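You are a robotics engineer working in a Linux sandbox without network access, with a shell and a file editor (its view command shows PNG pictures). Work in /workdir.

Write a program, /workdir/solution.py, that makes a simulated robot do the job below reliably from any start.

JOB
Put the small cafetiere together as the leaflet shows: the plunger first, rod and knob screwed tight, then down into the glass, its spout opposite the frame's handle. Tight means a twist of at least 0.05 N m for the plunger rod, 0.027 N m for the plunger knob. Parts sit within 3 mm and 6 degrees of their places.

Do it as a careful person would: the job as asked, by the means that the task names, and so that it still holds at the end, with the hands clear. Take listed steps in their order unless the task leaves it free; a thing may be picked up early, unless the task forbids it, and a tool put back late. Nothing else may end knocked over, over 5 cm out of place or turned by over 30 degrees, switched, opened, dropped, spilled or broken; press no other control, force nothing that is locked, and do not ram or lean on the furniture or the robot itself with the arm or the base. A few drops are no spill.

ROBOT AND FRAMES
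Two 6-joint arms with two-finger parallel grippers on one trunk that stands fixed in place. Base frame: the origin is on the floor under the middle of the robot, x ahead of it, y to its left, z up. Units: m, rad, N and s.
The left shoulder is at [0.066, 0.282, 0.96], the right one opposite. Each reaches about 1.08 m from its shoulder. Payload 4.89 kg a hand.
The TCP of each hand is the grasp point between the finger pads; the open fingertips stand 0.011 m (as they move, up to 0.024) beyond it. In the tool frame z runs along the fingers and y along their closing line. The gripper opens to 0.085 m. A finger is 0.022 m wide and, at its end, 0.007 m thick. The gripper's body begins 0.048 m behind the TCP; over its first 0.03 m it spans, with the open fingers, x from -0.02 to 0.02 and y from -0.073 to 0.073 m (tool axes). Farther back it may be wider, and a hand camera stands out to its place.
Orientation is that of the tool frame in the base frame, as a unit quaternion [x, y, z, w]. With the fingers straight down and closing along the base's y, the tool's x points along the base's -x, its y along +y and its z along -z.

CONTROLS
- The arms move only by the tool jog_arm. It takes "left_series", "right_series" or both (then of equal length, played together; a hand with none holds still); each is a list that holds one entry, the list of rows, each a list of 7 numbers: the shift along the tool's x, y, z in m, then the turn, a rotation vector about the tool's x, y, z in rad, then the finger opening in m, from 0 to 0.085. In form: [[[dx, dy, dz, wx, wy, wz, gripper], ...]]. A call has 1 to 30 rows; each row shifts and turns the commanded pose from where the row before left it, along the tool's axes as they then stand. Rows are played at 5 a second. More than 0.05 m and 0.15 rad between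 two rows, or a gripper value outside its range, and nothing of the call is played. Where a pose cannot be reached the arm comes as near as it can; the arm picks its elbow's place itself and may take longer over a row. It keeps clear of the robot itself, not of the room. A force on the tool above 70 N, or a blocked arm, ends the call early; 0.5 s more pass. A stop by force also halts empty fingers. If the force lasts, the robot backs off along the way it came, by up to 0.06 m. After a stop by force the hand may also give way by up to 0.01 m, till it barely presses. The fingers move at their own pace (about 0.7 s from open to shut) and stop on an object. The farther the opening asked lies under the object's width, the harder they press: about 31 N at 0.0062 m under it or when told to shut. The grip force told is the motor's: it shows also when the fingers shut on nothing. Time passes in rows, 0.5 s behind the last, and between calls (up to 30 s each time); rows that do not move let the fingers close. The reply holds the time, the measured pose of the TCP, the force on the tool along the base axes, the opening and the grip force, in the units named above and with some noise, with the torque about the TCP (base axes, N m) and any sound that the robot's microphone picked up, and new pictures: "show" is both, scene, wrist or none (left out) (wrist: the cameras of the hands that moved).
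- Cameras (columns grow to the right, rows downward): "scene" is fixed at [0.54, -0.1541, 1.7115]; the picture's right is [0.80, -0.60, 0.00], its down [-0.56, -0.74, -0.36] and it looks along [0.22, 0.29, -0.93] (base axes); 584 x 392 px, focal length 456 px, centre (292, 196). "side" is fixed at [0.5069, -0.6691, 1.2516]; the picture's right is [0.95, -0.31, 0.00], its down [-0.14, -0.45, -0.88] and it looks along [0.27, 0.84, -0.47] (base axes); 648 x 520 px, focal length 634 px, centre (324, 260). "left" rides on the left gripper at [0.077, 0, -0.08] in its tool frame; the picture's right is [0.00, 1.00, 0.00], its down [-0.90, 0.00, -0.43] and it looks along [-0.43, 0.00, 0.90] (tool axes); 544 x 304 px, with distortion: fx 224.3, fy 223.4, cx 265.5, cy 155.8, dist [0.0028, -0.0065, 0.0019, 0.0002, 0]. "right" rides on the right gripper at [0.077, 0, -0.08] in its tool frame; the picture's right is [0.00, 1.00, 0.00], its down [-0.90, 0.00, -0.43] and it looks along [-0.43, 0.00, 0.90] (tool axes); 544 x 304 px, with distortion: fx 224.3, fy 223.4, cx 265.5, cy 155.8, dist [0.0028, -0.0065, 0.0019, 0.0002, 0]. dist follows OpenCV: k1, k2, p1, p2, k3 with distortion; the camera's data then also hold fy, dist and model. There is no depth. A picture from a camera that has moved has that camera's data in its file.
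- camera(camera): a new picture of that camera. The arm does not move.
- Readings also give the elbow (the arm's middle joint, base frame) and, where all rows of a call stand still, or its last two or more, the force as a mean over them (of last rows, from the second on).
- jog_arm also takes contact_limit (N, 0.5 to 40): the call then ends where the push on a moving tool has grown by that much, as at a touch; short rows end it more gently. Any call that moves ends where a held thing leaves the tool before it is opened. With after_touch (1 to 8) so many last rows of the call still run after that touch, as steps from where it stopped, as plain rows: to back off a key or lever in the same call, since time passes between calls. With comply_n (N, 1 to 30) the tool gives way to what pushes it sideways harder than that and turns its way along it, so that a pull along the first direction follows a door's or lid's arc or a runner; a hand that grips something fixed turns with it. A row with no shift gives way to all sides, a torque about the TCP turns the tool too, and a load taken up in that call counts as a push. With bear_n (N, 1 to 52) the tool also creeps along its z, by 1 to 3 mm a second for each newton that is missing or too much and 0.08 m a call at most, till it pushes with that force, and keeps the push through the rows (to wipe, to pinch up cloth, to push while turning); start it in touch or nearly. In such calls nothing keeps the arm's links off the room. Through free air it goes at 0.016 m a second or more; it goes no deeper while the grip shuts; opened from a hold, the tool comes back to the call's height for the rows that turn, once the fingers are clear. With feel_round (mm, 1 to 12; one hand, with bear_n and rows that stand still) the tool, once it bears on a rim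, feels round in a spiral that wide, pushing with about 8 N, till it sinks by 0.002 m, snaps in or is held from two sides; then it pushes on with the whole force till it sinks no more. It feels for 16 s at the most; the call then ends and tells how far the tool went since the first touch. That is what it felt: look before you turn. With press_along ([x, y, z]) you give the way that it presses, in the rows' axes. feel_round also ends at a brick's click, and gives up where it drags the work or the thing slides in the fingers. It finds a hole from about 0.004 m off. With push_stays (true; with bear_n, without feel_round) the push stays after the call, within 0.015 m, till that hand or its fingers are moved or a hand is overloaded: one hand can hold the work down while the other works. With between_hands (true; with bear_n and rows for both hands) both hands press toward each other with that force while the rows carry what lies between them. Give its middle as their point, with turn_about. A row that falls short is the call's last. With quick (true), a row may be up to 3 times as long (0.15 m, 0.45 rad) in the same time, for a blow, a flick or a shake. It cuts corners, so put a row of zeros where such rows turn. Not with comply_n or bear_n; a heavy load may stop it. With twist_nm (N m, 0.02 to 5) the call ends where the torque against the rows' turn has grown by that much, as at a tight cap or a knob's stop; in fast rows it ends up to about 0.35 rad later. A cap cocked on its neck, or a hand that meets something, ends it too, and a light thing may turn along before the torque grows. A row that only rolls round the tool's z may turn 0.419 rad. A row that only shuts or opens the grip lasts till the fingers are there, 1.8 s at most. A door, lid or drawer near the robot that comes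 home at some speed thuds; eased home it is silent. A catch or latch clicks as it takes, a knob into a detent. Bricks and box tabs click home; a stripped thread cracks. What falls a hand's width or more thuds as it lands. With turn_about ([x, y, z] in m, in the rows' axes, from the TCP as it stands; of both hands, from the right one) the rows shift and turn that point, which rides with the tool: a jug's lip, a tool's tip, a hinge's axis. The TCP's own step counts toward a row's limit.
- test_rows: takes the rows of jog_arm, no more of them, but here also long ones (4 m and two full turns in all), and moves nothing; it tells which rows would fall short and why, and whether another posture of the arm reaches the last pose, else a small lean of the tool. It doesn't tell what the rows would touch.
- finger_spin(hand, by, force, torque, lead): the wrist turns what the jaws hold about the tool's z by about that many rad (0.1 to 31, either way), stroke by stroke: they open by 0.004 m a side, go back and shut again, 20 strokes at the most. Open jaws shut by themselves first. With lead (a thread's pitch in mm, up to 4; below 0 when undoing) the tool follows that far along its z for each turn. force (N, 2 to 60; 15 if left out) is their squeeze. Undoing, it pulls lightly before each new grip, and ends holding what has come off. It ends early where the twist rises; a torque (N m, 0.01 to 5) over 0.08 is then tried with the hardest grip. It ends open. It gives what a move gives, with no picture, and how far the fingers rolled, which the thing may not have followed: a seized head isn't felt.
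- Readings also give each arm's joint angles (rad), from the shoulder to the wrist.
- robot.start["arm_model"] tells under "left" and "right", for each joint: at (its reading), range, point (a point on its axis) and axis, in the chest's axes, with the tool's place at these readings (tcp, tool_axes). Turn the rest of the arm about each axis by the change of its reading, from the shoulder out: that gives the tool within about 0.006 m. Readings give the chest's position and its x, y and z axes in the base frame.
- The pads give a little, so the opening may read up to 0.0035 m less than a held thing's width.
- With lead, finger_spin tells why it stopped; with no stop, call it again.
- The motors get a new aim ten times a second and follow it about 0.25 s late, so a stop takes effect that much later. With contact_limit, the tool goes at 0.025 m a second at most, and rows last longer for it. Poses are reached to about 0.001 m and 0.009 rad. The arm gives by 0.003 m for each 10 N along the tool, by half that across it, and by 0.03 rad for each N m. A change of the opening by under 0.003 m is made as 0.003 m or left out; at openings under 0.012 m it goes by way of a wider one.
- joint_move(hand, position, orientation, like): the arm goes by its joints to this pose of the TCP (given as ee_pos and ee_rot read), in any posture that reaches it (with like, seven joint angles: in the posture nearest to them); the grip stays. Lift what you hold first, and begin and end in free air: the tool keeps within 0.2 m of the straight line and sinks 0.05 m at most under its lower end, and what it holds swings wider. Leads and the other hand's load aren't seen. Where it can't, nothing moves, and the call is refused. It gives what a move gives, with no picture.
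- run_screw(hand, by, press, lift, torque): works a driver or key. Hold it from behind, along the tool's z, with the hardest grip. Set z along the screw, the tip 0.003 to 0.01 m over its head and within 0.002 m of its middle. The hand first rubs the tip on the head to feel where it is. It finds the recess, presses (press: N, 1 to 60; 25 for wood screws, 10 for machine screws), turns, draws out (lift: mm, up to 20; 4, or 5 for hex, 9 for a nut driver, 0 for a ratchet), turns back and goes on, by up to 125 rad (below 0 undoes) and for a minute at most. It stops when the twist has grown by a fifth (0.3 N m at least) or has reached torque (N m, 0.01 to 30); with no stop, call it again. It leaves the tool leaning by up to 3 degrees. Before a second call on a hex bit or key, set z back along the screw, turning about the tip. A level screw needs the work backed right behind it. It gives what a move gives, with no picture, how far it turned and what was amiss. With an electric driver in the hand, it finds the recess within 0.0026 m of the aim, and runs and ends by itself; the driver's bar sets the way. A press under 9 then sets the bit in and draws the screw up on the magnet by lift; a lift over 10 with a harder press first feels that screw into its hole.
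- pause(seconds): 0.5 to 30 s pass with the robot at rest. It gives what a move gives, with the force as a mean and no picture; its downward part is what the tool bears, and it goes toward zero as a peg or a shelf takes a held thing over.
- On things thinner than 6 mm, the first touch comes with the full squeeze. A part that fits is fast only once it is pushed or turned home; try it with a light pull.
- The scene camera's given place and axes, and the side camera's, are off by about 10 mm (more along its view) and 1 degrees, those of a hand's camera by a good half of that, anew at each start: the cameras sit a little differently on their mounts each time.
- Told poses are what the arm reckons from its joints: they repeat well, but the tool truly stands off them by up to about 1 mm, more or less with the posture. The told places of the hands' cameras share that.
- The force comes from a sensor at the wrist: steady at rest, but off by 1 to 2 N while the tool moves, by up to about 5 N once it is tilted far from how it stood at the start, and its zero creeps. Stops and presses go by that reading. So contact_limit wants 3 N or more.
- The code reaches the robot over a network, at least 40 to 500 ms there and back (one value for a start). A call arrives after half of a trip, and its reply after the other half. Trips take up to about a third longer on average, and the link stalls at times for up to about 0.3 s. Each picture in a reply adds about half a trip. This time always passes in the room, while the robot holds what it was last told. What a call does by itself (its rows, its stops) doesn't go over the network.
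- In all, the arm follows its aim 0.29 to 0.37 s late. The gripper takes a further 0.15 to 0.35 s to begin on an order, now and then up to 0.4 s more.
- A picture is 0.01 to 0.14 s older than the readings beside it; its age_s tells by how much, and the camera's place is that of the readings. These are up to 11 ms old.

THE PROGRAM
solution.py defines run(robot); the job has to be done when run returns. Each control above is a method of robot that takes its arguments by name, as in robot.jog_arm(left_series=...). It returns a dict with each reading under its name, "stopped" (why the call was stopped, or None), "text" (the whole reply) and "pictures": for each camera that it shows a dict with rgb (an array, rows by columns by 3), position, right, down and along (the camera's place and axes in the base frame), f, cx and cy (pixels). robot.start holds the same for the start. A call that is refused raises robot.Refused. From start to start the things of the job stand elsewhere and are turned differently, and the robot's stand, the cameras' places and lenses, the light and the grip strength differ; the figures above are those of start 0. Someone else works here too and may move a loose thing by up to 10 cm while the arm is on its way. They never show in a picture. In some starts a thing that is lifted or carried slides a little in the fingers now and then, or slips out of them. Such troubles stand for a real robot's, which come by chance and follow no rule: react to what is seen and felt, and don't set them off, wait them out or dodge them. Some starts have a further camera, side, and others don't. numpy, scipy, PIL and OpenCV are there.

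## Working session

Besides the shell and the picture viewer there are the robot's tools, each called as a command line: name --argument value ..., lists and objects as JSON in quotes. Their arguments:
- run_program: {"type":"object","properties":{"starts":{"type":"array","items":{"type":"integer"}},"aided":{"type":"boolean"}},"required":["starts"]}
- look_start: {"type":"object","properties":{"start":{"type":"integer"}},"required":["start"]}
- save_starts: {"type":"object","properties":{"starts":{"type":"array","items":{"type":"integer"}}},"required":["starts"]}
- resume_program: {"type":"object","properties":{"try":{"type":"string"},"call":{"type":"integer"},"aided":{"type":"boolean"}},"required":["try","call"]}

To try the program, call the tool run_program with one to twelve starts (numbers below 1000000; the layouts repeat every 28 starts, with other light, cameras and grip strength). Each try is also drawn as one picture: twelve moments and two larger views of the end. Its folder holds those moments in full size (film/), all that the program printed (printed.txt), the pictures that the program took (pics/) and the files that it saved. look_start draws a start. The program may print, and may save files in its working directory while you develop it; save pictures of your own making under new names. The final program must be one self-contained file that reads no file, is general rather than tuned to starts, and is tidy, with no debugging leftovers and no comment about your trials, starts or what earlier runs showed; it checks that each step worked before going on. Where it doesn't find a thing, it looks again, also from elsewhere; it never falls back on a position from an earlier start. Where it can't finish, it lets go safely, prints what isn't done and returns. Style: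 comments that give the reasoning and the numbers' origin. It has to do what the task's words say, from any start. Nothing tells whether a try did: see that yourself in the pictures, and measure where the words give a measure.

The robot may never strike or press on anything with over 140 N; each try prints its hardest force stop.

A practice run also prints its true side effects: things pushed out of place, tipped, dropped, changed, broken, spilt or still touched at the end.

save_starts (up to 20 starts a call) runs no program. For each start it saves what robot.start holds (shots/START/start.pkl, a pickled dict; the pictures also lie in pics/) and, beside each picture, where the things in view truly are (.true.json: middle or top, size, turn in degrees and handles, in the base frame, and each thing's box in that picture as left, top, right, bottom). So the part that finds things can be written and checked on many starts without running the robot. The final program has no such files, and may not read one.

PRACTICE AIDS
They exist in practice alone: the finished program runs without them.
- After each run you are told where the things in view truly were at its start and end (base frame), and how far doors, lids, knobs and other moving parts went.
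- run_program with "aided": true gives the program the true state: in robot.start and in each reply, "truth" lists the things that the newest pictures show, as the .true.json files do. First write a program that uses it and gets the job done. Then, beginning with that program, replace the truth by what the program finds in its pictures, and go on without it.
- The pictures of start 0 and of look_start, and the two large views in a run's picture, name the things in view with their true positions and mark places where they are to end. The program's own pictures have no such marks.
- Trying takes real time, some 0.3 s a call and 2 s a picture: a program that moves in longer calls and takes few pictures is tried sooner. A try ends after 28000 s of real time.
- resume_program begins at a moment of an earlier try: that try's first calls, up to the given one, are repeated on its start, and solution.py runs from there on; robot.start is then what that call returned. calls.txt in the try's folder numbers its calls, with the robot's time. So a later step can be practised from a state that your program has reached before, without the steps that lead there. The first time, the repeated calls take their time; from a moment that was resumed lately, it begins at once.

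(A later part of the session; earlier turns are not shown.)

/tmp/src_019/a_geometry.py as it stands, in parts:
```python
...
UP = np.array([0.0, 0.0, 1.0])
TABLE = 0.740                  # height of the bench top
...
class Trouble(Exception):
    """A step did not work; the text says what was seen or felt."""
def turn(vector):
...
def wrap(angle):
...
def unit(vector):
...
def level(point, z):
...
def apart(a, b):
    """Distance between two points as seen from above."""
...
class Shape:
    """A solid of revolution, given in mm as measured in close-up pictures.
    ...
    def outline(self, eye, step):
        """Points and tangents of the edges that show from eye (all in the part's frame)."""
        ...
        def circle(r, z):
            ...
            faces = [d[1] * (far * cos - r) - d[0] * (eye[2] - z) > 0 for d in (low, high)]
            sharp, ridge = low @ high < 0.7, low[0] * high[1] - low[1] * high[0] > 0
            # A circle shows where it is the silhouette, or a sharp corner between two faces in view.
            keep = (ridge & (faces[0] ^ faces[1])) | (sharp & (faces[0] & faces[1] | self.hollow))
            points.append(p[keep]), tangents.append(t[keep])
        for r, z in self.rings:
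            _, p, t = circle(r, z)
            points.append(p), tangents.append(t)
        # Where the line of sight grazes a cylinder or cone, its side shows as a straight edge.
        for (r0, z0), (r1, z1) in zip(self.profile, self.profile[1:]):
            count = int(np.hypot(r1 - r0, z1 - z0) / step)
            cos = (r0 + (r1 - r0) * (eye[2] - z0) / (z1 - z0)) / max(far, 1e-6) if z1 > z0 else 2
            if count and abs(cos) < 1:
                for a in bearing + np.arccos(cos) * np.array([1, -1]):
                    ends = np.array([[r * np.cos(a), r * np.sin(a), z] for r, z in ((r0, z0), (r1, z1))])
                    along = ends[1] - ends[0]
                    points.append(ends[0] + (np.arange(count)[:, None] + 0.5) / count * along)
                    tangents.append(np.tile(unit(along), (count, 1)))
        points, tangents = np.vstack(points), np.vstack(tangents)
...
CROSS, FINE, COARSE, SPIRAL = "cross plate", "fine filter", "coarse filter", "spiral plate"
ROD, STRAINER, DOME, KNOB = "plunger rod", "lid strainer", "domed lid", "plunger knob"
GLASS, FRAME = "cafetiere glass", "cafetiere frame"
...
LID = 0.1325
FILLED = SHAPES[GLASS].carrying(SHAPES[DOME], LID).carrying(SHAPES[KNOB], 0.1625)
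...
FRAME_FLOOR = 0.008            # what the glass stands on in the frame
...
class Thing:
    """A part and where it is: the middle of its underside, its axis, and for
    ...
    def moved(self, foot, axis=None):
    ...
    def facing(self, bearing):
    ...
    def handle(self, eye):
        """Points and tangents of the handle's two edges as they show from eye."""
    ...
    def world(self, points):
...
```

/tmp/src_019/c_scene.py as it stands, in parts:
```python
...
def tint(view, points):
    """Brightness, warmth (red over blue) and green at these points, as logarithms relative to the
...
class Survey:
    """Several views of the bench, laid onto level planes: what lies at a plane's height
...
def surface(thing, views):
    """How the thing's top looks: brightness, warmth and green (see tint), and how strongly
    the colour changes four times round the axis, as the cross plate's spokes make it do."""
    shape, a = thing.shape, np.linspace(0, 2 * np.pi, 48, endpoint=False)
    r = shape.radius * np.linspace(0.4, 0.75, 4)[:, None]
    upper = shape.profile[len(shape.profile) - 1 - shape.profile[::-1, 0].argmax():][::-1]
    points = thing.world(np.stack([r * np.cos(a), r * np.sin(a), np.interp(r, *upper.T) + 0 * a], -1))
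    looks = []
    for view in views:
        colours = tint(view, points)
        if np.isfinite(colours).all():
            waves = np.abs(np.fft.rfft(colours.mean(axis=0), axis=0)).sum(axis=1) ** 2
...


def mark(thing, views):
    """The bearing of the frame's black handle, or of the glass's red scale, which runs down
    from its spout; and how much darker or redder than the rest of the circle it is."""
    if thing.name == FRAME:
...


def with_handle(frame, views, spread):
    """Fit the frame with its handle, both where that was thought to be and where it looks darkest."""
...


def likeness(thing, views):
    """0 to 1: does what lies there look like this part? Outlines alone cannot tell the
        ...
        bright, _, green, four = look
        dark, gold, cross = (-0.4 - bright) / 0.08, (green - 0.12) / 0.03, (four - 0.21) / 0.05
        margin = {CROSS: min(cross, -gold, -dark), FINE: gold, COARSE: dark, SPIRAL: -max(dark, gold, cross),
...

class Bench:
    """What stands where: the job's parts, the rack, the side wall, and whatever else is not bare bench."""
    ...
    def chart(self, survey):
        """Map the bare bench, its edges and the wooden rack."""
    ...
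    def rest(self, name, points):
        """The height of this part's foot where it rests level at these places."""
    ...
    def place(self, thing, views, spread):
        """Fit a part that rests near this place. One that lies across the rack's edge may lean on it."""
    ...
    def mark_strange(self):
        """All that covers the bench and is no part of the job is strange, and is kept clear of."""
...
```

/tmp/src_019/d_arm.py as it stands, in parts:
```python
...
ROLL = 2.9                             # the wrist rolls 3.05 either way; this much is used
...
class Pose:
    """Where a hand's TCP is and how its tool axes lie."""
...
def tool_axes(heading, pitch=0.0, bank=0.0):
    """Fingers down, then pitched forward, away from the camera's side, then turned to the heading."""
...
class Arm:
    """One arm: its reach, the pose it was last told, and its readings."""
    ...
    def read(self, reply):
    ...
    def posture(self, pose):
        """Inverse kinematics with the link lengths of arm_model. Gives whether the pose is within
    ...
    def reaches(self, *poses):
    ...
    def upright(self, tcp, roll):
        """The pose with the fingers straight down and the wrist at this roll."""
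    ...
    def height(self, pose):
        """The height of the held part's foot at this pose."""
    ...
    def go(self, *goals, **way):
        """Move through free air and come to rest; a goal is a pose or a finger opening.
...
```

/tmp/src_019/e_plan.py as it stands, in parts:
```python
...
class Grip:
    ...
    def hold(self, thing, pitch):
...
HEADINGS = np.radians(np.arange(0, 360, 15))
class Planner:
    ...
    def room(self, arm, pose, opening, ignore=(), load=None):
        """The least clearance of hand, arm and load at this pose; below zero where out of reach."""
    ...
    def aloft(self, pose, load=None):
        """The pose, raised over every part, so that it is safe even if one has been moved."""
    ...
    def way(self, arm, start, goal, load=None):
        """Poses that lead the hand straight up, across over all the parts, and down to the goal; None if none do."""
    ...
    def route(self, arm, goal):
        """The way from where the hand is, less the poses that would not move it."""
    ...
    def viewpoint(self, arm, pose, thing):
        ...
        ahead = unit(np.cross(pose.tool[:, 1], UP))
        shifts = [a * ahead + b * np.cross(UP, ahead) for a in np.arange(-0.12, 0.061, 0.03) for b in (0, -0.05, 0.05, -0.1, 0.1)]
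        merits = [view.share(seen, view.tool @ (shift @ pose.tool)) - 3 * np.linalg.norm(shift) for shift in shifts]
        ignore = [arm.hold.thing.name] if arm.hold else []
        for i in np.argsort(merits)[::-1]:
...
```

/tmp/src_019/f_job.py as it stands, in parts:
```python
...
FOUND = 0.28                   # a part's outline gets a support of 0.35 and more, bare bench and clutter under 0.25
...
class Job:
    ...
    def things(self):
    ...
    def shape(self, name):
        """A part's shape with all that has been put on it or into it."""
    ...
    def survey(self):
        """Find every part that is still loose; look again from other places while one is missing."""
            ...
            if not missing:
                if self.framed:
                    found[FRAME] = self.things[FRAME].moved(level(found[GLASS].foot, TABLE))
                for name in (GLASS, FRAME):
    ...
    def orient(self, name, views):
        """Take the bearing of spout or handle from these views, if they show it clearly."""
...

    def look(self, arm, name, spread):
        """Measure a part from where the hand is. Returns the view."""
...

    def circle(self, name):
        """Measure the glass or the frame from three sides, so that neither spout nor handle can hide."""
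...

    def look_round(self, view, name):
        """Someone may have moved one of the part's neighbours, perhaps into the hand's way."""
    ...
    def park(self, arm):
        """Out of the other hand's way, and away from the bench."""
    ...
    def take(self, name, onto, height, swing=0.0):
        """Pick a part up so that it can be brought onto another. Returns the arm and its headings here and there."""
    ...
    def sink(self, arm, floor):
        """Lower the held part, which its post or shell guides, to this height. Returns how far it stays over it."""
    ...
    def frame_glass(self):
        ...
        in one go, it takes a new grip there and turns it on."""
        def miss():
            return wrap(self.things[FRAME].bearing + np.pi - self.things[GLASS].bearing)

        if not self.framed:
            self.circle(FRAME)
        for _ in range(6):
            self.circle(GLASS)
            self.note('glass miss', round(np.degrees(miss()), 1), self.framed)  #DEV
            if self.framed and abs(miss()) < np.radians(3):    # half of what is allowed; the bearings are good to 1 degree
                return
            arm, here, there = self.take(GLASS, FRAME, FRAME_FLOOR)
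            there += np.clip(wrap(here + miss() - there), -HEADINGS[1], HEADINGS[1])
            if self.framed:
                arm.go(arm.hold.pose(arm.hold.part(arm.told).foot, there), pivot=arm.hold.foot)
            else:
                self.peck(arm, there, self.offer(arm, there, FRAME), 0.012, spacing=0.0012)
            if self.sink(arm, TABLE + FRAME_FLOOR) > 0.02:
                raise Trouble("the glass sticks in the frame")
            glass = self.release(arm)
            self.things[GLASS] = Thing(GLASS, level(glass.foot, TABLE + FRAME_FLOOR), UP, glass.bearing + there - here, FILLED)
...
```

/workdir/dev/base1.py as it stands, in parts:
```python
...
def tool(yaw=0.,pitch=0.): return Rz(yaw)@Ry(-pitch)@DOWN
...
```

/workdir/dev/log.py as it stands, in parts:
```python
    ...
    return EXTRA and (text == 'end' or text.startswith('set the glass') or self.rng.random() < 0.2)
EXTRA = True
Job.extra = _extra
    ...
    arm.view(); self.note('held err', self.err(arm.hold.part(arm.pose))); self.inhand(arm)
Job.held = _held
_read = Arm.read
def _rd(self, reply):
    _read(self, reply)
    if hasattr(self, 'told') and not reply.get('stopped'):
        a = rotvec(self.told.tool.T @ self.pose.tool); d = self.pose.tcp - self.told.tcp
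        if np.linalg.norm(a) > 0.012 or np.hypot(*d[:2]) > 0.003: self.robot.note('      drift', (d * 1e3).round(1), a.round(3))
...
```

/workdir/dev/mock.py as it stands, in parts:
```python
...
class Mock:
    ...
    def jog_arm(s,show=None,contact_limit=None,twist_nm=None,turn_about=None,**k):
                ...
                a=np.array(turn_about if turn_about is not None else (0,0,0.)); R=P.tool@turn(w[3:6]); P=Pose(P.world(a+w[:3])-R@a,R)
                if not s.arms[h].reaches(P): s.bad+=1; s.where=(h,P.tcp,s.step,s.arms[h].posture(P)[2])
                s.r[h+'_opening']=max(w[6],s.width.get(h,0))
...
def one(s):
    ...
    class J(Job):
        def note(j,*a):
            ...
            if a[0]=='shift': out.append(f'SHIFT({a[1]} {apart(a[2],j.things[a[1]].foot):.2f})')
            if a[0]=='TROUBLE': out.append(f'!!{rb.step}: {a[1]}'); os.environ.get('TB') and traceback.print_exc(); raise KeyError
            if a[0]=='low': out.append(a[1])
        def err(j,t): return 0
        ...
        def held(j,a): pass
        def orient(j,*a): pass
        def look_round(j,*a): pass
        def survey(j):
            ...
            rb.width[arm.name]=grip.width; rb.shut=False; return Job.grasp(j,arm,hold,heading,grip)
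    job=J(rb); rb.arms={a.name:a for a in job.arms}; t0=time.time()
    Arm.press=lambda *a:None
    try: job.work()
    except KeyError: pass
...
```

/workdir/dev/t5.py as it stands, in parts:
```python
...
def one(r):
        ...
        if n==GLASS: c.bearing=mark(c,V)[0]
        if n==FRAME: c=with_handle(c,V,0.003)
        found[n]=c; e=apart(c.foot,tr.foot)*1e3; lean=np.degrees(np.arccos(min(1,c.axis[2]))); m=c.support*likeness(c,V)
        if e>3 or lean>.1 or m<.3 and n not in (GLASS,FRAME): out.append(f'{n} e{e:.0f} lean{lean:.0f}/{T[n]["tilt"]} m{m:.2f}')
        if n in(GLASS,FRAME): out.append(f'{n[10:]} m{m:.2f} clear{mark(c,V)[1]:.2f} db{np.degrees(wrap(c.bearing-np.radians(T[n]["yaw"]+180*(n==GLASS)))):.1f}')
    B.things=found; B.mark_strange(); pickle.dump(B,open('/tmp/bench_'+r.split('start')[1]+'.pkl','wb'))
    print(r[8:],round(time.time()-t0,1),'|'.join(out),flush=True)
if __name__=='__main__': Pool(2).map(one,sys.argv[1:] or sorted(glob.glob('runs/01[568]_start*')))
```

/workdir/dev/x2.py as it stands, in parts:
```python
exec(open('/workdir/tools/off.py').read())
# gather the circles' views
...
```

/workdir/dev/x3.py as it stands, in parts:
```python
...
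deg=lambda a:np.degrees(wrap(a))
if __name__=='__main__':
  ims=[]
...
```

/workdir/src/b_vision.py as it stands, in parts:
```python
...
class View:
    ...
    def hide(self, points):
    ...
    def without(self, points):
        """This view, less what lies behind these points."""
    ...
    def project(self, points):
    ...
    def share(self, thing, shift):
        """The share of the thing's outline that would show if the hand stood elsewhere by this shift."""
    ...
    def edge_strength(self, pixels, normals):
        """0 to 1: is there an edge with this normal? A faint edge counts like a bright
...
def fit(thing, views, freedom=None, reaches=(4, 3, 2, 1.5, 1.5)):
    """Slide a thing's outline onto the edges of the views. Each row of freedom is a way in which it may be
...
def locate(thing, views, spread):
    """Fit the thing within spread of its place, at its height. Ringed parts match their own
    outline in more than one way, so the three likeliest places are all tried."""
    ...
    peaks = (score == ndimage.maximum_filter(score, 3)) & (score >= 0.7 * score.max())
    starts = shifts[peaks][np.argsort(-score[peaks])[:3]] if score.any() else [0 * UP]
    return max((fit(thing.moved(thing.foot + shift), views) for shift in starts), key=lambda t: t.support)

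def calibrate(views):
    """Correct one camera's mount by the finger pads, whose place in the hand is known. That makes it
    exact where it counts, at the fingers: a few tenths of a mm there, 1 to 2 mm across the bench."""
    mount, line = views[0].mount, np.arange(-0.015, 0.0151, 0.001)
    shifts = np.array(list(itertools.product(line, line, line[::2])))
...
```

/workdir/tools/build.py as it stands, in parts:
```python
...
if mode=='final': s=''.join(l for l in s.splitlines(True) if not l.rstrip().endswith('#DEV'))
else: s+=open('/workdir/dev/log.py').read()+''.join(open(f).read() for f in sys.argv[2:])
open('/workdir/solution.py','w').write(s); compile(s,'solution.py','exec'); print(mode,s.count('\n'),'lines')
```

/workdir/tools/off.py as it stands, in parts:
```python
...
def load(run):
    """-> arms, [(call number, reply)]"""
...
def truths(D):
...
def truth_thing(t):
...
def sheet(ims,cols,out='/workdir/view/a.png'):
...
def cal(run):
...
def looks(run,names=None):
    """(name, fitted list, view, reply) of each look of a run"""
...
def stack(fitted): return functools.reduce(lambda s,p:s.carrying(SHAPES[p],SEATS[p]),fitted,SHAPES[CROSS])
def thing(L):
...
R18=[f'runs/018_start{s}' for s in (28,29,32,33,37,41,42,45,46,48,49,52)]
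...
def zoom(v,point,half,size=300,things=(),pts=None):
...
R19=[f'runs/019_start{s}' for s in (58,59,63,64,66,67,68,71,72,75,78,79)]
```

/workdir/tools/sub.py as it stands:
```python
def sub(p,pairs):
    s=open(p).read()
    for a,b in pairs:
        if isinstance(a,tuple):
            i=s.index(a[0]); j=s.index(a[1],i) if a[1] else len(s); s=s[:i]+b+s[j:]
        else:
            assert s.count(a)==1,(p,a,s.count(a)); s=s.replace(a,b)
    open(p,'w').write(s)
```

```bash
cd /workdir && export OMP_NUM_THREADS=1 && cat > dev/x5.py <<'E'
exec(open('/workdir/tools/off.py').read())
from multiprocessing import Pool
import os,inspect
SRC=open('/workdir/src/a_geometry.py').read()
def variant(k):
    ns={}; exec(SRC.replace("count = int(np.hypot(r1 - r0, z1 - z0) / step)",f"count = int(np.hypot(r1 - r0, z1 - z0) / step / {k} + {.5*(k>1)})"),ns); return ns['Shape'].outline
def loc(thing,views,spread,pen,zero):
    pixel = min(np.linalg.norm(v.eye - thing.foot) / v.focal[0] for v in views)
    count = min(int(spread / (1.3 * pixel)) + 1, 25)
    x, y = np.mgrid[-count:count + 1, -count:count + 1] * spread / count
    shifts, score = np.stack([x, y, 0 * x], -1), np.zeros(x.shape)
    for view in views:
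        points, _, normals, _ = view.outline(thing)
        if len(points):
            points, normals = (a[::1 + len(points) // 120] for a in (points, normals))
            pixels = view.project(points + shifts.reshape(-1, 1, 3))
            score += view.edge_strength(pixels, normals[None])[0].sum(axis=1).reshape(x.shape)
    score *= np.hypot(x, y) <= spread
    peaks = (score == ndimage.maximum_filter(score, 3)) & (score >= 0.7 * score.max())
    starts = list(shifts[peaks][np.argsort(-score[peaks])[:3]]) if score.any() else []
    F=[fit(thing.moved(thing.foot + shift), views) for shift in [0*UP]+starts]
    return [(apart(f.foot,thing.foot),f.support,f.foot) for f in F]
V={k:variant(k) for k in (1,3)}
def one(r):
    rng=np.random.default_rng(1); out=[]
    for L in looks(r):
        t=thing(L); v=L['view']
        if L['T'][L['name']]['tilt']>2: continue
        if t.name==FRAME: t.bearing=np.radians(L['T'][FRAME]['yaw'])
        g=t.moved(t.foot+np.r_[rng.normal(0,.001,2),0]); key=t.name[-12:] if t.name!=CROSS else 'stack%d'%((len(L['fitted'])+2)//3 if len(L['fitted'])<7 else 3)
        if t.shape is FILLED: key='filled'
        if t.name==CROSS: key='stack'+('0' if not L['fitted'] else 'D' if len(L['fitted'])<4 else 'R' if len(L['fitted'])==4 else 'L')
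        if t.name in(GLASS,FRAME) and v.tool[2,2]>-.7: key+='-flat'
        res={}
        for k in V:
            Shape.outline=V[k]; res[k]=[(d,s,apart(f,t.foot)) for d,s,f in loc(g,[v],0.02,0,0)]
        out.append((key,r[5:],L['n'],v.outline(t)[3],res))
    return out
if __name__=='__main__':
    O=sum(Pool(2).map(one,R18+R19,1),[]); pickle.dump(O,open('/tmp/x5.pkl','wb'))
E
time timeout 570 python dev/x5.py; cat > dev/x5b.py <<'E'
import pickle,numpy as np
O=[o for o in pickle.load(open('/tmp/x5.pkl','rb')) if o[3]>.3]
for key in sorted({o[0] for o in O}):
    s=f'{key:18s}{sum(o[0]==key for o in O):4d}'
    for k,pen,z in((1,0,1),(1,10,0),(3,0,1),(3,10,0)):
        B=np.array([max(o[4][k][z:] or o[4][k],key=lambda c:c[1]-pen*c[0]) for o in O if o[0]==key]); e=B[:,2]*1e3
        s+=f' | {np.median(e):.1f} {np.percentile(e,95):4.1f} {e.max():4.1f} s{B[:,1].min():.2f}'
    print(s)
E
python dev/x5b.py
```

```text
domed lid           42 | 0.9  2.1  2.9 s0.37 | 0.9  2.1  2.9 s0.37 | 1.0  2.1  2.9 s0.37 | 0.9  2.1  2.9 s0.37
etiere frame        26 | 1.0  2.5  3.4 s0.38 | 1.0  1.9  2.6 s0.38 | 1.0  2.5  3.4 s0.38 | 1.0  1.9  2.6 s0.38
etiere frame-flat   39 | 1.2  4.3  5.8 s0.24 | 1.0  4.1  5.8 s0.18 | 1.2  4.3  5.8 s0.24 | 1.0  4.1  5.8 s0.18
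etiere glass        40 | 1.5  3.2  7.5 s0.19 | 1.3  2.7  3.1 s0.19 | 1.4  3.0  3.3 s0.21 | 1.2  3.0  3.3 s0.21
filled              59 | 1.0  2.1  2.4 s0.29 | 1.0  2.0  2.4 s0.29 | 1.0  1.9  2.5 s0.31 | 1.0  1.9  2.5 s0.31
filled-flat         58 | 1.5  2.8  3.7 s0.27 | 1.5  2.8  3.7 s0.27 | 1.5  2.6  3.0 s0.29 | 1.5  2.6  3.0 s0.29
fine filter         48 | 0.7  1.6  1.8 s0.31 | 0.7  1.6  1.8 s0.31 | 0.7  1.6  1.8 s0.31 | 0.7  1.6  1.8 s0.31
lid strainer        47 | 0.8  2.0  3.0 s0.33 | 0.7  1.9  2.9 s0.33 | 0.8  2.0  3.0 s0.34 | 0.7  1.9  2.9 s0.34
oarse filter        48 | 0.9  1.9  2.4 s0.47 | 0.9  1.8  2.4 s0.47 | 0.9  1.9  2.4 s0.47 | 0.8  1.9  2.4 s0.47
plunger knob        38 | 0.9  2.2  2.9 s0.30 | 0.8  2.2  2.9 s0.30 | 0.8  2.2  3.0 s0.27 | 0.8  1.8  2.5 s0.28
plunger rod         58 | 1.0  7.8 10.0 s0.41 | 0.7  2.0 10.0 s0.38 | 0.8  3.4  3.7 s0.32 | 0.7  1.9  3.6 s0.34
spiral plate        48 | 0.7  1.5  1.8 s0.37 | 0.7  1.5  1.7 s0.37 | 0.7  1.4  1.8 s0.37 | 0.7  1.4  1.7 s0.37
stack0             114 | 0.8  1.6  2.3 s0.29 | 0.8  1.6  2.3 s0.29 | 0.8  1.6  2.3 s0.29 | 0.8  1.6  2.3 s0.30
stackD             234 | 0.9  2.0  3.2 s0.31 | 0.9  2.0  3.2 s0.31 | 0.9  2.0  3.2 s0.32 | 0.9  2.0  3.2 s0.32
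stackL             236 | 0.9  2.0  2.5 s0.25 | 0.8  1.9  2.4 s0.31 | 0.9  2.0  2.5 s0.32 | 0.9  1.9  2.4 s0.32
stackR             206 | 0.9  1.9  2.8 s0.34 | 0.8  1.9  2.8 s0.34 | 0.9  2.0  2.9 s0.31 | 0.8  1.9  2.9 s0.31
real	1m7.021s
user	2m1.445s
sys	0m5.858s
```

```bash
cd /workdir && export OMP_NUM_THREADS=1 && python - <<'E'
exec(open('tools/sub.py').read())
sub('src/a_geometry.py',[
("""        # Where the line of sight grazes a cylinder or cone, its side shows as a straight edge.
""","""        # Where the line of sight grazes a cylinder or cone, its side shows as a straight edge. That tells
        # nothing about the distance, so it gets a third of the points and cannot outvote the circles.
"""),
("count = int(np.hypot(r1 - r0, z1 - z0) / step)","count = round(np.hypot(r1 - r0, z1 - z0) / step / 3)"),
])
sub('src/b_vision.py',[
(('''    """Fit the thing within spread''',"    pixel = min("),'''    """Fit the thing within spread of its place, at its height. Ringed parts match their own outline in more
    than one way, so the three likeliest places are all tried; of like fits the nearest is taken."""
'''),
(("    starts = shifts[peaks]","\n\n\ndef calibrate"),'''    starts = [0 * UP, *shifts[peaks & (score > 0)][np.argsort(-score[peaks & (score > 0)])[:3]]]
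    fits = [fit(thing.moved(thing.foot + shift), views) for shift in starts]
    return max(fits, key=lambda t: t.support - 10 * apart(t.foot, thing.foot))'''),
("peaks = (score == ndimage.maximum_filter(score, 3)) & (score >= 0.7 * score.max())","peaks = (score == ndimage.maximum_filter(score, 3)) & (score > 0.7 * score.max())"),
("shifts[peaks & (score > 0)][np.argsort(-score[peaks & (score > 0)])[:3]]","shifts[peaks][np.argsort(-score[peaks])[:3]]"),
])
sub('src/c_scene.py',[
(("def with_handle(","def likeness("),'''def with_handle(frame, views):
    """Fit the frame with its handle, both where that was thought to be and where it looks darkest."""
    bearings = [mark(frame, views)[0], *([frame.bearing] if frame.handled else [])]
    fits = [locate(frame.facing(b + d), views, 0.003) for b in bearings for d in (-0.06, 0, 0.06)]
    return max(fits, key=lambda t: t.support)


def under_lid(glass, view):
    """The view, less what the lid and the knob on this glass hide."""
    skin = glass.shape.skin()
    return view.without(glass.world(skin[skin[:, 2] >= LID])) if glass.shape is FILLED else view


def in_front(view, thing, bearing):
    """Is the camera close in front of this side of the thing? From farther round than
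    35 degrees, the glass's scale merges with its silhouette and seems to lie elsewhere."""
    ahead, beside = (turn(-UP * bearing) @ (view.eye - thing.foot))[:2]
    return 0.07 < ahead < 0.16 and abs(beside) < 0.7 * ahead


def spout_bearing(glass, view):
    """The spout's bearing, if the view has it in front. A shift of 0.6 mm would pass for
    a degree, so the glass is fitted in this very view, which cancels the camera's error."""
    glass = fit(glass, [view])
    bearing, clear = mark(glass, [under_lid(glass, view)])
    return bearing if clear > 0.3 and in_front(view, glass, bearing) else None


def handle_bearing(frame, glass, view):
    """The bearing of the handle round the glass that stands in the frame, if the view shows it clearly."""
    glass = fit(glass, [view])
    frame, views = frame.moved(level(glass.foot, TABLE)), [under_lid(glass, view)]
    freedom = np.diag([0.0005, 0.0005, 0, 0, 0, 0.1])          # the glass has little play in there
    frame = max((fit(frame.facing(frame.bearing + d), views, freedom) for d in (-0.06, 0, 0.06)), key=lambda t: t.support)
    darkest, clear = mark(frame, views)
    return frame.bearing if clear > 0.45 and abs(wrap(darkest - frame.bearing)) < 0.15 else None


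'''),
])
sub('src/e_plan.py',[
("np.arange(-0.12, 0.061, 0.03)","np.arange(-0.21, 0.061, 0.03)"),
("        merits = [view.share(seen, view.tool @ (shift @ pose.tool)) - 3 * np.linalg.norm(shift) for shift in shifts]\n",
"""        shares = np.array([view.share(seen, view.tool @ (shift @ pose.tool)) for shift in shifts])
        merits = shares + 0.5 * (shares > 0.4) - 3 * np.linalg.norm(shifts, axis=1)
"""),
])
sub('src/f_job.py',[
(("                if self.framed:\n                    found[FRAME] =","    def look(self"),'''                self.adopt(found, survey.views)
                return
        raise Trouble("cannot find the " + ", the ".join(missing))

    def adopt(self, found, views):
        """Go on with the parts as a survey found them. A glass that has not moved keeps its
        bearing: that was measured from nearer, or before the plunger hid half of the scale."""
        glass = found[GLASS]
        if self.framed or self.things and apart(glass.foot, self.things[GLASS].foot) < 0.01:
            glass.bearing = self.things[GLASS].bearing
        else:
            glass.bearing = mark(glass, [under_lid(glass, view) for view in views])[0]
        found[FRAME] = self.things[FRAME].moved(level(glass.foot, TABLE)) if self.framed else with_handle(found[FRAME], views)
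        self.bench.things, self.unsure, self.fresh = found, None, True
        self.bench.mark_strange()
        self.bearings()  #DEV

    def measure(self, name, views, spread):
        """Fit a part anew in these views."""
        before, view = self.things[name], views[0]
        thing = locate(before, views, spread)
        shift = apart(thing.foot, before.foot)
        self.note('look', name, 'moved', ((thing.foot - before.foot) * 1e3).round(1), 'sup', round(thing.support, 2), 'share', round(views[0].outline(thing)[3], 2), 'err', self.err(thing))  #DEV
        # From a hand on its side a rim's distance cannot be told, only whether the part is still there.
        flat = name in (GLASS, FRAME) and view.tool[2, 2] > -0.7
        if flat and view.outline(before)[3] < 0.3:
            return
        # A faint outline will do right where the part was.
        if thing.support < FOUND * (0.5 if flat or shift < 0.004 else 1) or flat and shift > 0.012:
            raise Trouble(f"the {name} is not where it was")
        if not flat:
            self.things[name] = thing

'''),
(("    def circle(self, name):","    def look_round("),'''    def face(self, name, angle=0.0):
        """A view of the glass or the frame, this far round from its spout or handle, or as near as the arm reaches."""
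        foot, side = self.things[name].foot, turn(UP * (self.things[name].bearing + angle))
        arm, other = sorted(self.arms, key=lambda a: apart(a.base, foot))
        self.park(other)
        for out in (0.04, 0.01, -0.03):
            spot = foot + out * side[:, 0]
            spot += max(apart(spot, arm.base) - 0.85, 0) * unit(level(arm.base - spot, 0))
            roll = arm.posture(Pose(spot, side @ tool_axes(np.pi)))[2]
            pose = self.planner.aloft(arm.upright(spot, np.clip(roll, -ROLL, ROLL)))
            if self.planner.room(arm, pose, arm.gap) > 0.012 and self.planner.way(arm, arm.told, pose):
                arm.go(*self.planner.route(arm, pose))
                break
        return arm.view()

    def refine(self, name, bearing):
        """Take in a new bearing of spout or handle. Old and new are good to about 1 degree each, so
        where they agree the middle is best; a difference of over 4 degrees is a real turn."""
        change = wrap(bearing - self.things[name].bearing)
        self.things[name].bearing += change * (1 if abs(change) > 0.07 else 0.5)
        self.note('   refine', name, round(np.degrees(bearing) % 360, 1), round(np.degrees(change), 1))  #DEV

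    def spout_miss(self):
        """How far the glass has yet to turn. Where the arm cannot get in front of the
        spout, its last bearing stands, with the turns that the glass has had since."""
        for angle in (0, 1, -1, 2, -2, 3):
            view = self.face(GLASS, angle)
            self.measure(GLASS, [view], 0.02)
            glass = self.things[GLASS]
            if (bearing := spout_bearing(glass, view)) is not None:
                self.refine(GLASS, bearing)
            if bearing is not None or angle == 0 and not in_front(view, glass, glass.bearing):
                break
        if self.framed:
            self.things[FRAME].foot = level(glass.foot, TABLE)
            if (bearing := handle_bearing(self.things[FRAME], glass, self.face(FRAME))) is not None:
                self.refine(FRAME, bearing)
        self.bearings()  #DEV
        return wrap(self.things[FRAME].bearing + np.pi - glass.bearing)

'''),
(("        def miss():","            if self.framed:\n                arm.go(arm.hold.pose"),'''        if not self.framed:
            views = [self.face(FRAME, angle) for angle in (-2.1, 0, 2.1)]
            self.measure(FRAME, views, 0.02)
            self.things[FRAME] = with_handle(self.things[FRAME], views)
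        for _ in range(6):
            miss = self.spout_miss()
            self.note('glass miss', round(np.degrees(miss), 1), self.framed)  #DEV
            if self.framed and abs(miss) < np.radians(2.5):    # 6 are allowed, and two bearings are in it
                return
            arm, here, there = self.take(GLASS, FRAME, FRAME_FLOOR)
            there += np.clip(wrap(here + miss - there), -HEADINGS[1], HEADINGS[1])
'''),
("""            if self.sink(arm, TABLE + FRAME_FLOOR) > 0.02:
                raise Trouble("the glass sticks in the frame")
""","""            if not 0 < self.sink(arm, TABLE + FRAME_FLOOR / 2) < arm.hold.slack:
                raise Trouble("the glass does not come to stand on the frame's floor")
"""),
])
sub('dev/log.py',[("Job.held = _held\n","""Job.held = _held
def _bearings(self):
    T = self.robot.truth
    self.note('   bearings', *[f"{n[10:]} {np.degrees(self.things[n].bearing) % 360:.1f} true {(T.get(n, {}).get('yaw', np.nan) + 180 * (n == GLASS)) % 360} {self.err(self.things[n])}" for n in (GLASS, FRAME)])
Job.bearings = _bearings
"""),("EXTRA = True","EXTRA = False")])
sub('dev/mock.py',[("        def orient(j,*a): pass\n","        def bearings(j): pass\n"),
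("    job=J(rb);","""    globals().update(with_handle=lambda f,v:f,handle_bearing=lambda *a:None,spout_bearing=lambda g,v:g.bearing if in_front(v,g,g.bearing) else out.append('<nospout>'))
    job=J(rb);"""),("out.append(f'!!","out.append(f'!!"),("    Arm.press=lambda *a:None\n","    Arm.press=lambda *a:None; J.sink=lambda j,a,f:Job.sink(j,a,f)+.004\n")])
sub('dev/t5.py',[("with_handle(c,V,0.003)","with_handle(c,V)")])
E
grep -n "def lift" -A12 src/f_job.py | head -5; python dev/mock.py 0 1 5 6 9 13 17 18 20 21 24 27 32 42 | sed 's/ SHIFT.*cropl:[lr][-0-9.]* caf/ caf/; s/ finfi.*cropl:[lr][-0-9.]* / /'
```

```text
250:    def lift(self, move, grip):
251-        """Pick a part up as planned."""
252-        arm, hold, here, _ = move
253-        self.note('take', hold.thing.name, arm.name, 'pitch', round(np.arcsin(-hold.axis[0]), 2), np.degrees(move[2:]).round())  #DEV
254-        self.grasp(arm, hold, here, grip)
0 t653 n301 p66 cpu9 SHIFT(cross plate 0.08) cropl:l-0 <nospout> cafgl:l0.95
1 t682 n314 p70 cpu11 cafgl:l0.95 cafgl:l0.95
5 t639 n297 p66 cpu9 cafgl:l0.95 <frame 0.4 0.02>
6 t598 n281 p63 cpu8 cafgl:l0.95
9 t626 n296 p66 cpu9 cafgl:l0.95
13 t685 n316 p70 cpu10 cafgl:l0.95 cafgl:l0.95 <nospout>
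17 t643 n298 p66 cpu10 cafgl:l0.95
18 t631 n296 p66 cpu10 cafgl:l0.95
20 t639 n300 p67 cpu9 cafgl:l0.95 <nospout> cafgl:l0.95 <nospout>
21 t668 n304 p67 cpu10 cafgl:l0.95 cafgl:l0.95
24 t660 n301 p66 cpu10 SHIFT(cross plate 0.16) cropl:l-0 <glass 0.4 0.02> <nospout> cafgl:r0.95
27 t648 n300 p66 cpu9 UNREACH22 ('left', array([0.63, 0.32, 0.9 ]), 'set the glass into the frame, spout opposite the handle', np.float64(0.30311090811071034)) cafgl:l0.95
42 t640 n298 p66 cpu9 cafgl:l0.95 <frame 0.4 0.02>
32 t716 n330 p72 cpu12 cafgl:l0.95
```

```bash
cd /workdir && export OMP_NUM_THREADS=1 && sed -i 's/s.where=(h,P.tcp,s.step,s.arms\[h\].posture(P)\[2\])/s.where=(h,P.tcp,s.step[:12],round(np.linalg.norm(s.arms[h].posture(P)[3][4]-s.arms[h].base),3),[f.name for f in traceback.extract_stack()][-6:-2])/' dev/mock.py && python dev/mock.py 27 | cut -c1-200 && cat > dev/x6.py <<'E'
__name__='x'; exec(open('/workdir/dev/x3.py').read())
S=[];H=[]
for c in C:
    if c['name']!=GLASS: continue
    for v in c['views']:
        g=c['g']; b=spout_bearing(g,v)
        if b is not None: S.append(deg(b-g.bearing))
        elif in_front(v,g,g.bearing): print('missed',c['run'])
        if c['framed']:
            b=handle_bearing(c['f'].facing(c['f'].bearing+.03),g,v)
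            if b is not None: H.append((deg(np.arctan2(*(v.eye-g.foot)[1::-1])-c['f'].bearing),deg(b-c['f'].bearing)))
print(np.array(S)); print(' '.join(f'{a:.0f}:{b:.1f}' for a,b in H))
E
python dev/x6.py; python dev/t5.py runs/019_start{58,59,63,64,66,67,68,71,72,75,78,79} runs/018_start{29,33,37,42,48}
```

```text
27 t648 n300 p66 cpu10 UNREACH22 ('left', array([0.63, 0.32, 0.9 ]), 'set the glas', np.float64(0.297), ['frame_glass', 'offer', 'visit', 'go']) SHIFT(cross plate 0.06) cropl:l-0 finfi:l-0 coafi:r-0 s
missed 66
[-1.19  0.64  1.78  0.64  0.27  1.11  0.39  0.03 -0.13  0.44  0.8  -0.97  2.24  1.53]
-21:0.4 106:0.6 92:1.6 -26:1.0 5:-1.0 -116:0.6 126:0.7 6:1.0 -114:1.0 127:1.4 4:-0.3 -116:-1.1 127:0.4 4:0.1 -115:0.3 126:0.4 -41:-1.5 82:-0.8 84:-0.4 -34:0.0 113:1.0 -5:1.3 -124:1.1 -93:0.4 84:-0.5 -77:0.7 111:-0.6 -34:-1.0 115:0.3 46:0.0 -13:-0.0 -79:0.4 121:0.5 20:0.6 21:0.1 -74:-1.8 22:-1.9 -73:-1.7
_start64 11.9 frame m0.44 clear0.62 db0.4|glass m0.27 clear0.76 db0.3
_start58 13.1 frame m0.49 clear0.63 db0.6|glass m0.26 clear0.40 db6.7
_start66 12.7 frame m0.41 clear0.62 db-0.5|cross plate e1 lean0/0 m0.27|glass m0.27 clear0.41 db3.7
_start59 13.9 frame m0.38 clear0.65 db0.5|cross  NONE|glass m0.25 clear0.51 db-0.8
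_start67 12.2 frame m0.36 clear0.73 db-0.1|plunger rod e0 lean0/0 m0.27|glass m0.25 clear0.54 db0.0
_start63 11.4 frame m0.40 clear0.67 db-0.6|glass m0.23 clear0.84 db0.6
_start68 11.0 frame m0.43 clear0.64 db-0.3|plunger rod e3 lean0/0 m0.33|glass m0.35 clear0.78 db0.5
_start75 12.6 frame m0.49 clear0.70 db-0.0|glass m0.29 clear0.61 db-0.1
_start71 12.1 frame m0.38 clear0.54 db-0.1|plunger rod e2 lean0/0 m0.28|glass m0.31 clear0.70 db-1.7
_start78 11.8 frame m0.42 clear0.61 db-0.1|glass m0.37 clear0.57 db0.3
_start72 10.9 frame m0.36 clear0.62 db0.4|plunger rod e1 lean0/0 m0.23|glass m0.22 clear0.62 db0.6
_start79 11.5 frame m0.40 clear0.73 db1.9|glass m0.32 clear0.34 db-1.9
_start29 11.8 frame m0.43 clear0.77 db0.6|spiral plate e1 lean0/0 m0.27|glass m0.26 clear0.84 db-0.7
_start42 10.7 frame m0.51 clear0.76 db-0.6|spiral plate e1 lean0/0 m0.26|glass m0.28 clear0.80 db-0.9
_start33 13.5 frame m0.44 clear0.67 db-0.1|domed lid e2 lean16/15 m0.29|glass m0.25 clear0.73 db-1.7
_start48 12.6 frame m0.36 clear0.75 db0.8|plunger rod e0 lean0/0 m0.28|domed lid e1 lean18/21 m0.29|glass m0.31 clear0.80 db-0.4
_start37 10.2 frame m0.38 clear0.61 db-0.4|glass m0.24 clear0.71 db-0.4
```

```bash
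cd /workdir && export OMP_NUM_THREADS=1 && grep -h "survey \['" runs/019_*/log.txt | cut -c1-60; python - <<'E'
exec(open('tools/sub.py').read())
sub('src/a_geometry.py',[("round(np.hypot(r1 - r0, z1 - z0) / step / 3)","round(np.hypot(r1 - r0, z1 - z0) / max(step, 0.005))"),
("""That tells
        # nothing about the distance, so it gets a third of the points and cannot outvote the circles.""","""That tells
        # nothing about the distance, so close up it gets few points, lest it outvote the circles.""")])
E
python dev/t5.py runs/019_start{58,59,63,66,67,72} runs/018_start{33,37}; cat > /tmp/d2.py <<'E'
exec(open('/workdir/tools/off.py').read())
r='runs/019_start59'; arms,D=cal(r); V=[arms[h].view(D[n]) for h in arms for n in (1,2,3,4)]; T=truths([(n,D[n]) for n in range(5)])
t=truth_thing(T[CROSS]); f=fit(t,V); print(f.support,apart(f.foot,t.foot),likeness(f,V),surface(f,V))
for v in V: print(surface(f,[v]),round(v.outline(f)[3],2),round(fit(f,[v]).support,2))
sheet([zoom(v,t.foot,.05,250) for v in V],4)
E
python /tmp/d2.py
```

```text
_start58 13.4 frame m0.49 clear0.63 db0.6|glass m0.28 clear0.40 db6.1
_start59 13.5 frame m0.38 clear0.65 db0.5|cross  NONE|glass m0.30 clear0.51 db-0.5
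_start63 12.0 frame m0.40 clear0.67 db-0.6|glass m0.28 clear0.84 db0.5
_start66 12.3 frame m0.41 clear0.62 db-0.5|cross plate e1 lean0/0 m0.25|glass m0.29 clear0.40 db3.5
_start72 11.7 frame m0.36 clear0.62 db0.4|plunger rod e1 lean0/0 m0.28|glass m0.27 clear0.62 db0.4
_start67 12.3 frame m0.36 clear0.73 db-0.1|glass m0.31 clear0.54 db-0.0
_start37 11.8 frame m0.38 clear0.61 db-0.4|glass m0.28 clear0.71 db-0.2
_start33 14.0 frame m0.44 clear0.67 db-0.1|domed lid e2 lean16/15 m0.28|glass m0.30 clear0.73 db-2.1
0.394008794390157 0.0007639792805378177 0.6691193936154762 [-0.1   0.03 -0.    0.25]
[-0.09  0.05 -0.01  0.25] 1.0 0.4
[-0.    0.03 -0.    0.37] 1.0 0.38
[-0.68  0.16  0.    0.52] 1.0 0.48
[-0.07 -0.01  0.    0.19] 1.0 0.29
[-0.13  0.04 -0.    0.12] 1.0 0.35
[-0.25  0.02 -0.    0.16] 1.0 0.49
None 0.79 0.53
[-0.1   0.    0.    0.29] 1.0 0.37
```

View /workdir/view/a.png

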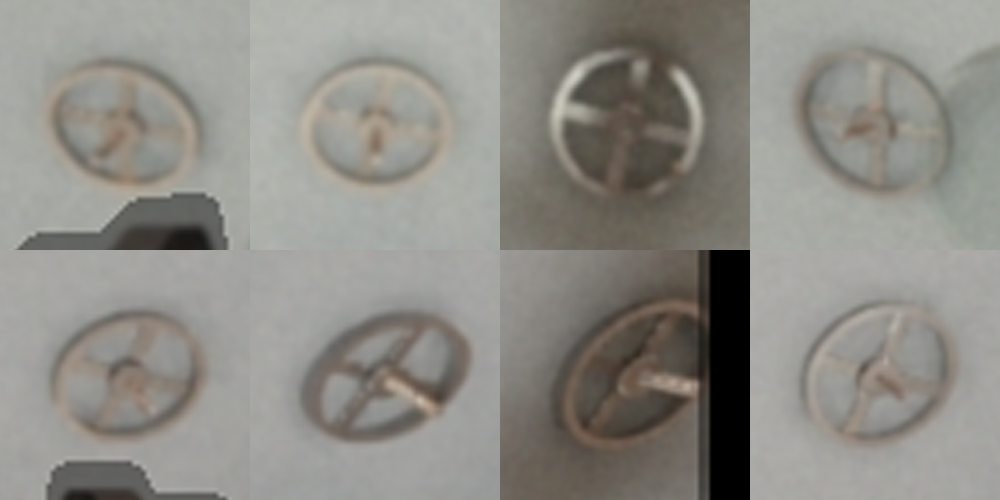

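```bash
cd /workdir && export OMP_NUM_THREADS=1 && cat > dev/x7.py <<'E'
exec(open('/workdir/tools/off.py').read())
from multiprocessing import Pool
def spectra(thing,views):
    shape,a=thing.shape,np.linspace(0,2*np.pi,48,endpoint=False); r=shape.radius*np.linspace(0.4,0.75,4)[:,None]
    upper=shape.profile[len(shape.profile)-1-shape.profile[::-1,0].argmax():][::-1]
    P=thing.world(np.stack([r*np.cos(a),r*np.sin(a),np.interp(r,*upper.T)+0*a],-1))
    return np.array([np.fft.rfft(c.mean(axis=0),axis=0)/48 for c in (tint(v,P) for v in views) if np.isfinite(c).all()])
def one(r):
    arms,D=cal(r); V=[arms[h].view(D[n]) for h in arms for n in (1,2,3,4)]; T=truths([(n,D[n]) for n in range(5)]); o={}
    S=Survey(V); B=Bench(); B.chart(S)
    for n in (CROSS,SPIRAL,DOME):
        for m in (CROSS,SPIRAL,DOME):
            t=truth_thing(T[n]); f=B.place(Thing(m,level(t.foot,float(B.rest(m,t.foot)))),V,.006); o[n,m]=(f.support,spectra(f,V))
    g=fit(truth_thing(T[GLASS]),V); tb=np.radians(T[GLASS]['yaw']+180)
    per=[]
    for v in V:
        if v.outline(g)[3]<.6: continue
        e=fit(g,[v]); b,c=mark(e,[v]); b2,c2=mark(g,[v])
        per.append((np.degrees(wrap(np.arctan2(*(v.eye-g.foot)[1::-1])-tb)),apart(v.eye,g.foot),np.degrees(wrap(b-tb)),c,np.degrees(wrap(b2-tb))))
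    b,c=mark(g,V); o['g']=(np.degrees(wrap(b-tb)),c,per,apart(g.foot,truth_thing(T[GLASS]).foot))
    return r,o
if __name__=='__main__': pickle.dump(Pool(2).map(one,sorted(glob.glob('runs/01[5689]_start*')),1),open('/tmp/x7.pkl','wb'))
E
python dev/x7.py; cat > dev/x7b.py <<'E'
import pickle,numpy as np
np.set_printoptions(precision=2,suppress=True,linewidth=200)
O=pickle.load(open('/tmp/x7.pkl','rb')); C,S,Dm='cross plate','spiral plate','domed lid'
def old(W): w=np.abs(W).sum(axis=2)**2; return np.median(w[:,[4,8]].sum(1)/w[:,2:].sum(1))
def mean(W): w=np.abs(W).sum(axis=2)**2; return np.mean(w[:,[4,8]].sum(1)/w[:,2:].sum(1))
def coh(W):
    W=W/np.sqrt((np.abs(W[:,2:])**2).sum(axis=(1,2)))[:,None,None]; w=np.abs((W**2).sum(axis=(0,2))); return w[[4,8]].sum()/w[2:].sum()
def warm(W): w=np.abs(W[:,:,1].mean(0))**2; return w[[4,8]].sum()/w[2:].sum()
def both(W): w=(np.abs(W.mean(0))**2)@[1,9,0]; return w[[4,8]].sum()/w[2:].sum()
for f in (old,mean,coh,warm,both):
    print(f.__name__,'cross',np.sort([f(o[C,C][1]) for _,o in O])[:4],'as other',np.sort([f(o[C,m][1]) for _,o in O for m in(S,Dm)])[:4],'others',np.sort([f(o[n,m][1]) for _,o in O for n in(S,Dm) for m in(C,S,Dm)])[-4:])
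for r,o in O:
    if abs(o['g'][0])>1.6: print(r[5:],np.array(o['g'][:2]),round(o['g'][3]*1e3,1),*[f'[{a:.0f} r{d:.2f} {e:.1f}/{c:.2f} {e2:.1f}]' for a,d,e,c,e2 in o['g'][2] if c>.15])
E
python dev/x7b.py
```

```text
old cross [0.1  0.23 0.25 0.28] as other [0.06 0.06 0.07 0.08] others [0.3  0.3  0.31 0.31]
mean cross [0.18 0.27 0.32 0.33] as other [0.08 0.09 0.09 0.1 ] others [0.28 0.28 0.29 0.3 ]
coh cross [0.34 0.43 0.47 0.53] as other [0.04 0.07 0.1  0.11] others [0.29 0.31 0.33 0.33]
warm cross [0.34 0.4  0.42 0.44] as other [0.01 0.02 0.03 0.04] others [0.27 0.27 0.27 0.32]
both cross [0.38 0.45 0.45 0.49] as other [0.03 0.04 0.06 0.07] others [0.27 0.27 0.29 0.32]
016_start20 [-1.85  0.74] 1.1 [-61 r0.11 -5.1/0.58 -4.5] [37 r0.19 -1.3/0.85 -2.4]
018_start42 [-1.63  0.76] 1.0 [15 r0.14 -0.3/0.88 -1.1] [53 r0.29 -2.1/0.83 -4.7]
019_start58 [3.74 0.39] 0.5 [54 r0.26 -0.1/0.77 -2.0] [89 r0.35 -9.4/0.31 -8.7] [111 r0.25 6.6/0.16 7.4] [61 r0.12 5.4/0.53 6.8] [104 r0.48 1.8/0.19 -0.1]
019_start66 [3.11 0.36] 1.4 [76 r0.41 -25.5/0.60 -23.7] [82 r0.16 -2.9/0.22 -2.5]
019_start71 [-1.72  0.75] 0.6 [-55 r0.06 -12.2/0.15 -12.0] [44 r0.18 -2.8/0.84 -2.6]
019_start78 [-2.86  0.31] 0.1 [-67 r0.17 -4.3/0.47 -3.9] [44 r0.06 10.8/0.29 10.4] [82 r0.21 -12.4/0.25 -12.2]
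019_start79 [-2.04  0.36] 0.8 [-152 r0.33 -1.0/0.36 -1.7] [-103 r0.21 -3.9/0.20 -3.1] [-162 r0.19 -0.4/0.65 -1.0] [-84 r0.36 -13.8/0.18 16.6]
```

```bash
cd /workdir && cat >> dev/x7b.py <<'E'
print()
for f in (old,coh,both):
    print(f.__name__,*[f'{n[:2]}as{m[:2]} {np.sort([f(o[n,m][1]) for _,o in O if o[n,m][0]>.15] or [0])[-3:]}' for n,m in((S,C),(Dm,C),(S,S),(Dm,Dm))])
print('support',*[f'{n[:2]}as{m[:2]} {np.percentile([o[n,m][0] for _,o in O],[0,10,90,100])}' for n in(C,S,Dm) for m in(C,S,Dm)],sep='\n')
E
python dev/x7b.py | tail -13
```

```text
old spascr [0.12 0.13 0.16] doascr [0.1  0.14 0.19] spassp [0.11 0.11 0.13] doasdo [0.11 0.12 0.16]
coh spascr [0.08 0.09 0.14] doascr [0.14 0.2  0.27] spassp [0.1  0.1  0.11] doasdo [0.21 0.21 0.21]
both spascr [0.09 0.1  0.14] doascr [0.08 0.26 0.27] spassp [0.06 0.06 0.06] doasdo [0.11 0.19 0.24]
support
crascr [0.34 0.39 0.56 0.6 ]
crassp [0.37 0.43 0.61 0.64]
crasdo [0.11 0.14 0.21 0.26]
spascr [0.23 0.26 0.3  0.31]
spassp [0.39 0.42 0.56 0.62]
spasdo [0.15 0.19 0.25 0.26]
doascr [0.08 0.09 0.18 0.2 ]
doassp [0.08 0.12 0.19 0.23]
doasdo [0.34 0.44 0.63 0.66]
```

```bash
cd /workdir && export OMP_NUM_THREADS=1 && python - <<'E'
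exec(open('tools/sub.py').read())
sub('src/c_scene.py',[
(("    looks = []\n","\n\ndef mark("),'''    looks, power = [], 0
    for view in views:
        colours = tint(view, points)
        if np.isfinite(colours).all():
            looks.append(np.median(colours, axis=(0, 1)))
            # Squared, the waves of real spokes add up over the views, light or dark; those of highlights do not.
            waves = np.fft.rfft(colours.mean(axis=0), axis=0)[2:] ** 2
            power = power + waves.sum(axis=1) / (np.abs(waves).sum() + 1e-9)
    return (*np.median(looks, axis=0), np.abs(power[[2, 6]]).sum() / np.abs(power).sum()) if looks else None
'''),("(four - 0.21) / 0.05","(four - 0.28) / 0.04")])
sub('dev/t5.py',[("        if n in(GLASS,FRAME): out.append","        if n in(GLASS,FRAME) and m<.28: out.append"),("m<.3 and n not in (GLASS,FRAME): out.append(f'{n} e{e:.0f} lean{lean:.0f}/{T[n][\"tilt\"]} m{m:.2f}')","m<.3 and n not in (GLASS,FRAME): out.append(f'{n} e{e:.0f} lean{lean:.0f}/{T[n][\"tilt\"]} m{m:.2f} s{c.support:.2f} {np.array(surface(c,V)) if m<.8*c.support else 0}')"),
("    print(r[8:]","    if out: print(r[8:]"),("01[568]_","01[5689]_")])
E
time python dev/t5.py
```

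```text
_start20 14.4 domed lid e4 lean21/21 m0.48 s0.49 0
_start21 14.6 lid strainer e2 lean5/6 m0.42 s0.42 0
_start5 14.8 domed lid e2 lean14/15 m0.42 s0.45 0
_start33 14.2 domed  NONE
_start37 11.5 glass m0.28 clear0.71 db-0.2
_start29 12.0 spiral plate e1 lean0/0 m0.27 s0.38 [-0.33  0.37  0.01  0.07]
_start42 11.3 spiral plate e1 lean0/0 m0.26 s0.48 [-0.39  0.38  0.01  0.06]
_start48 13.4 domed lid e1 lean17/21 m0.38 s0.39 0
_start63 11.2 glass m0.28 clear0.84 db0.5
_start49 15.7 lid strainer e2 lean7/6 m0.38 s0.38 0
_start72 12.2 plunger rod e1 lean0/0 m0.28 s0.28 0|glass m0.27 clear0.62 db0.4
real	4m32.638s
user	8m7.438s
sys	0m2.927s
```

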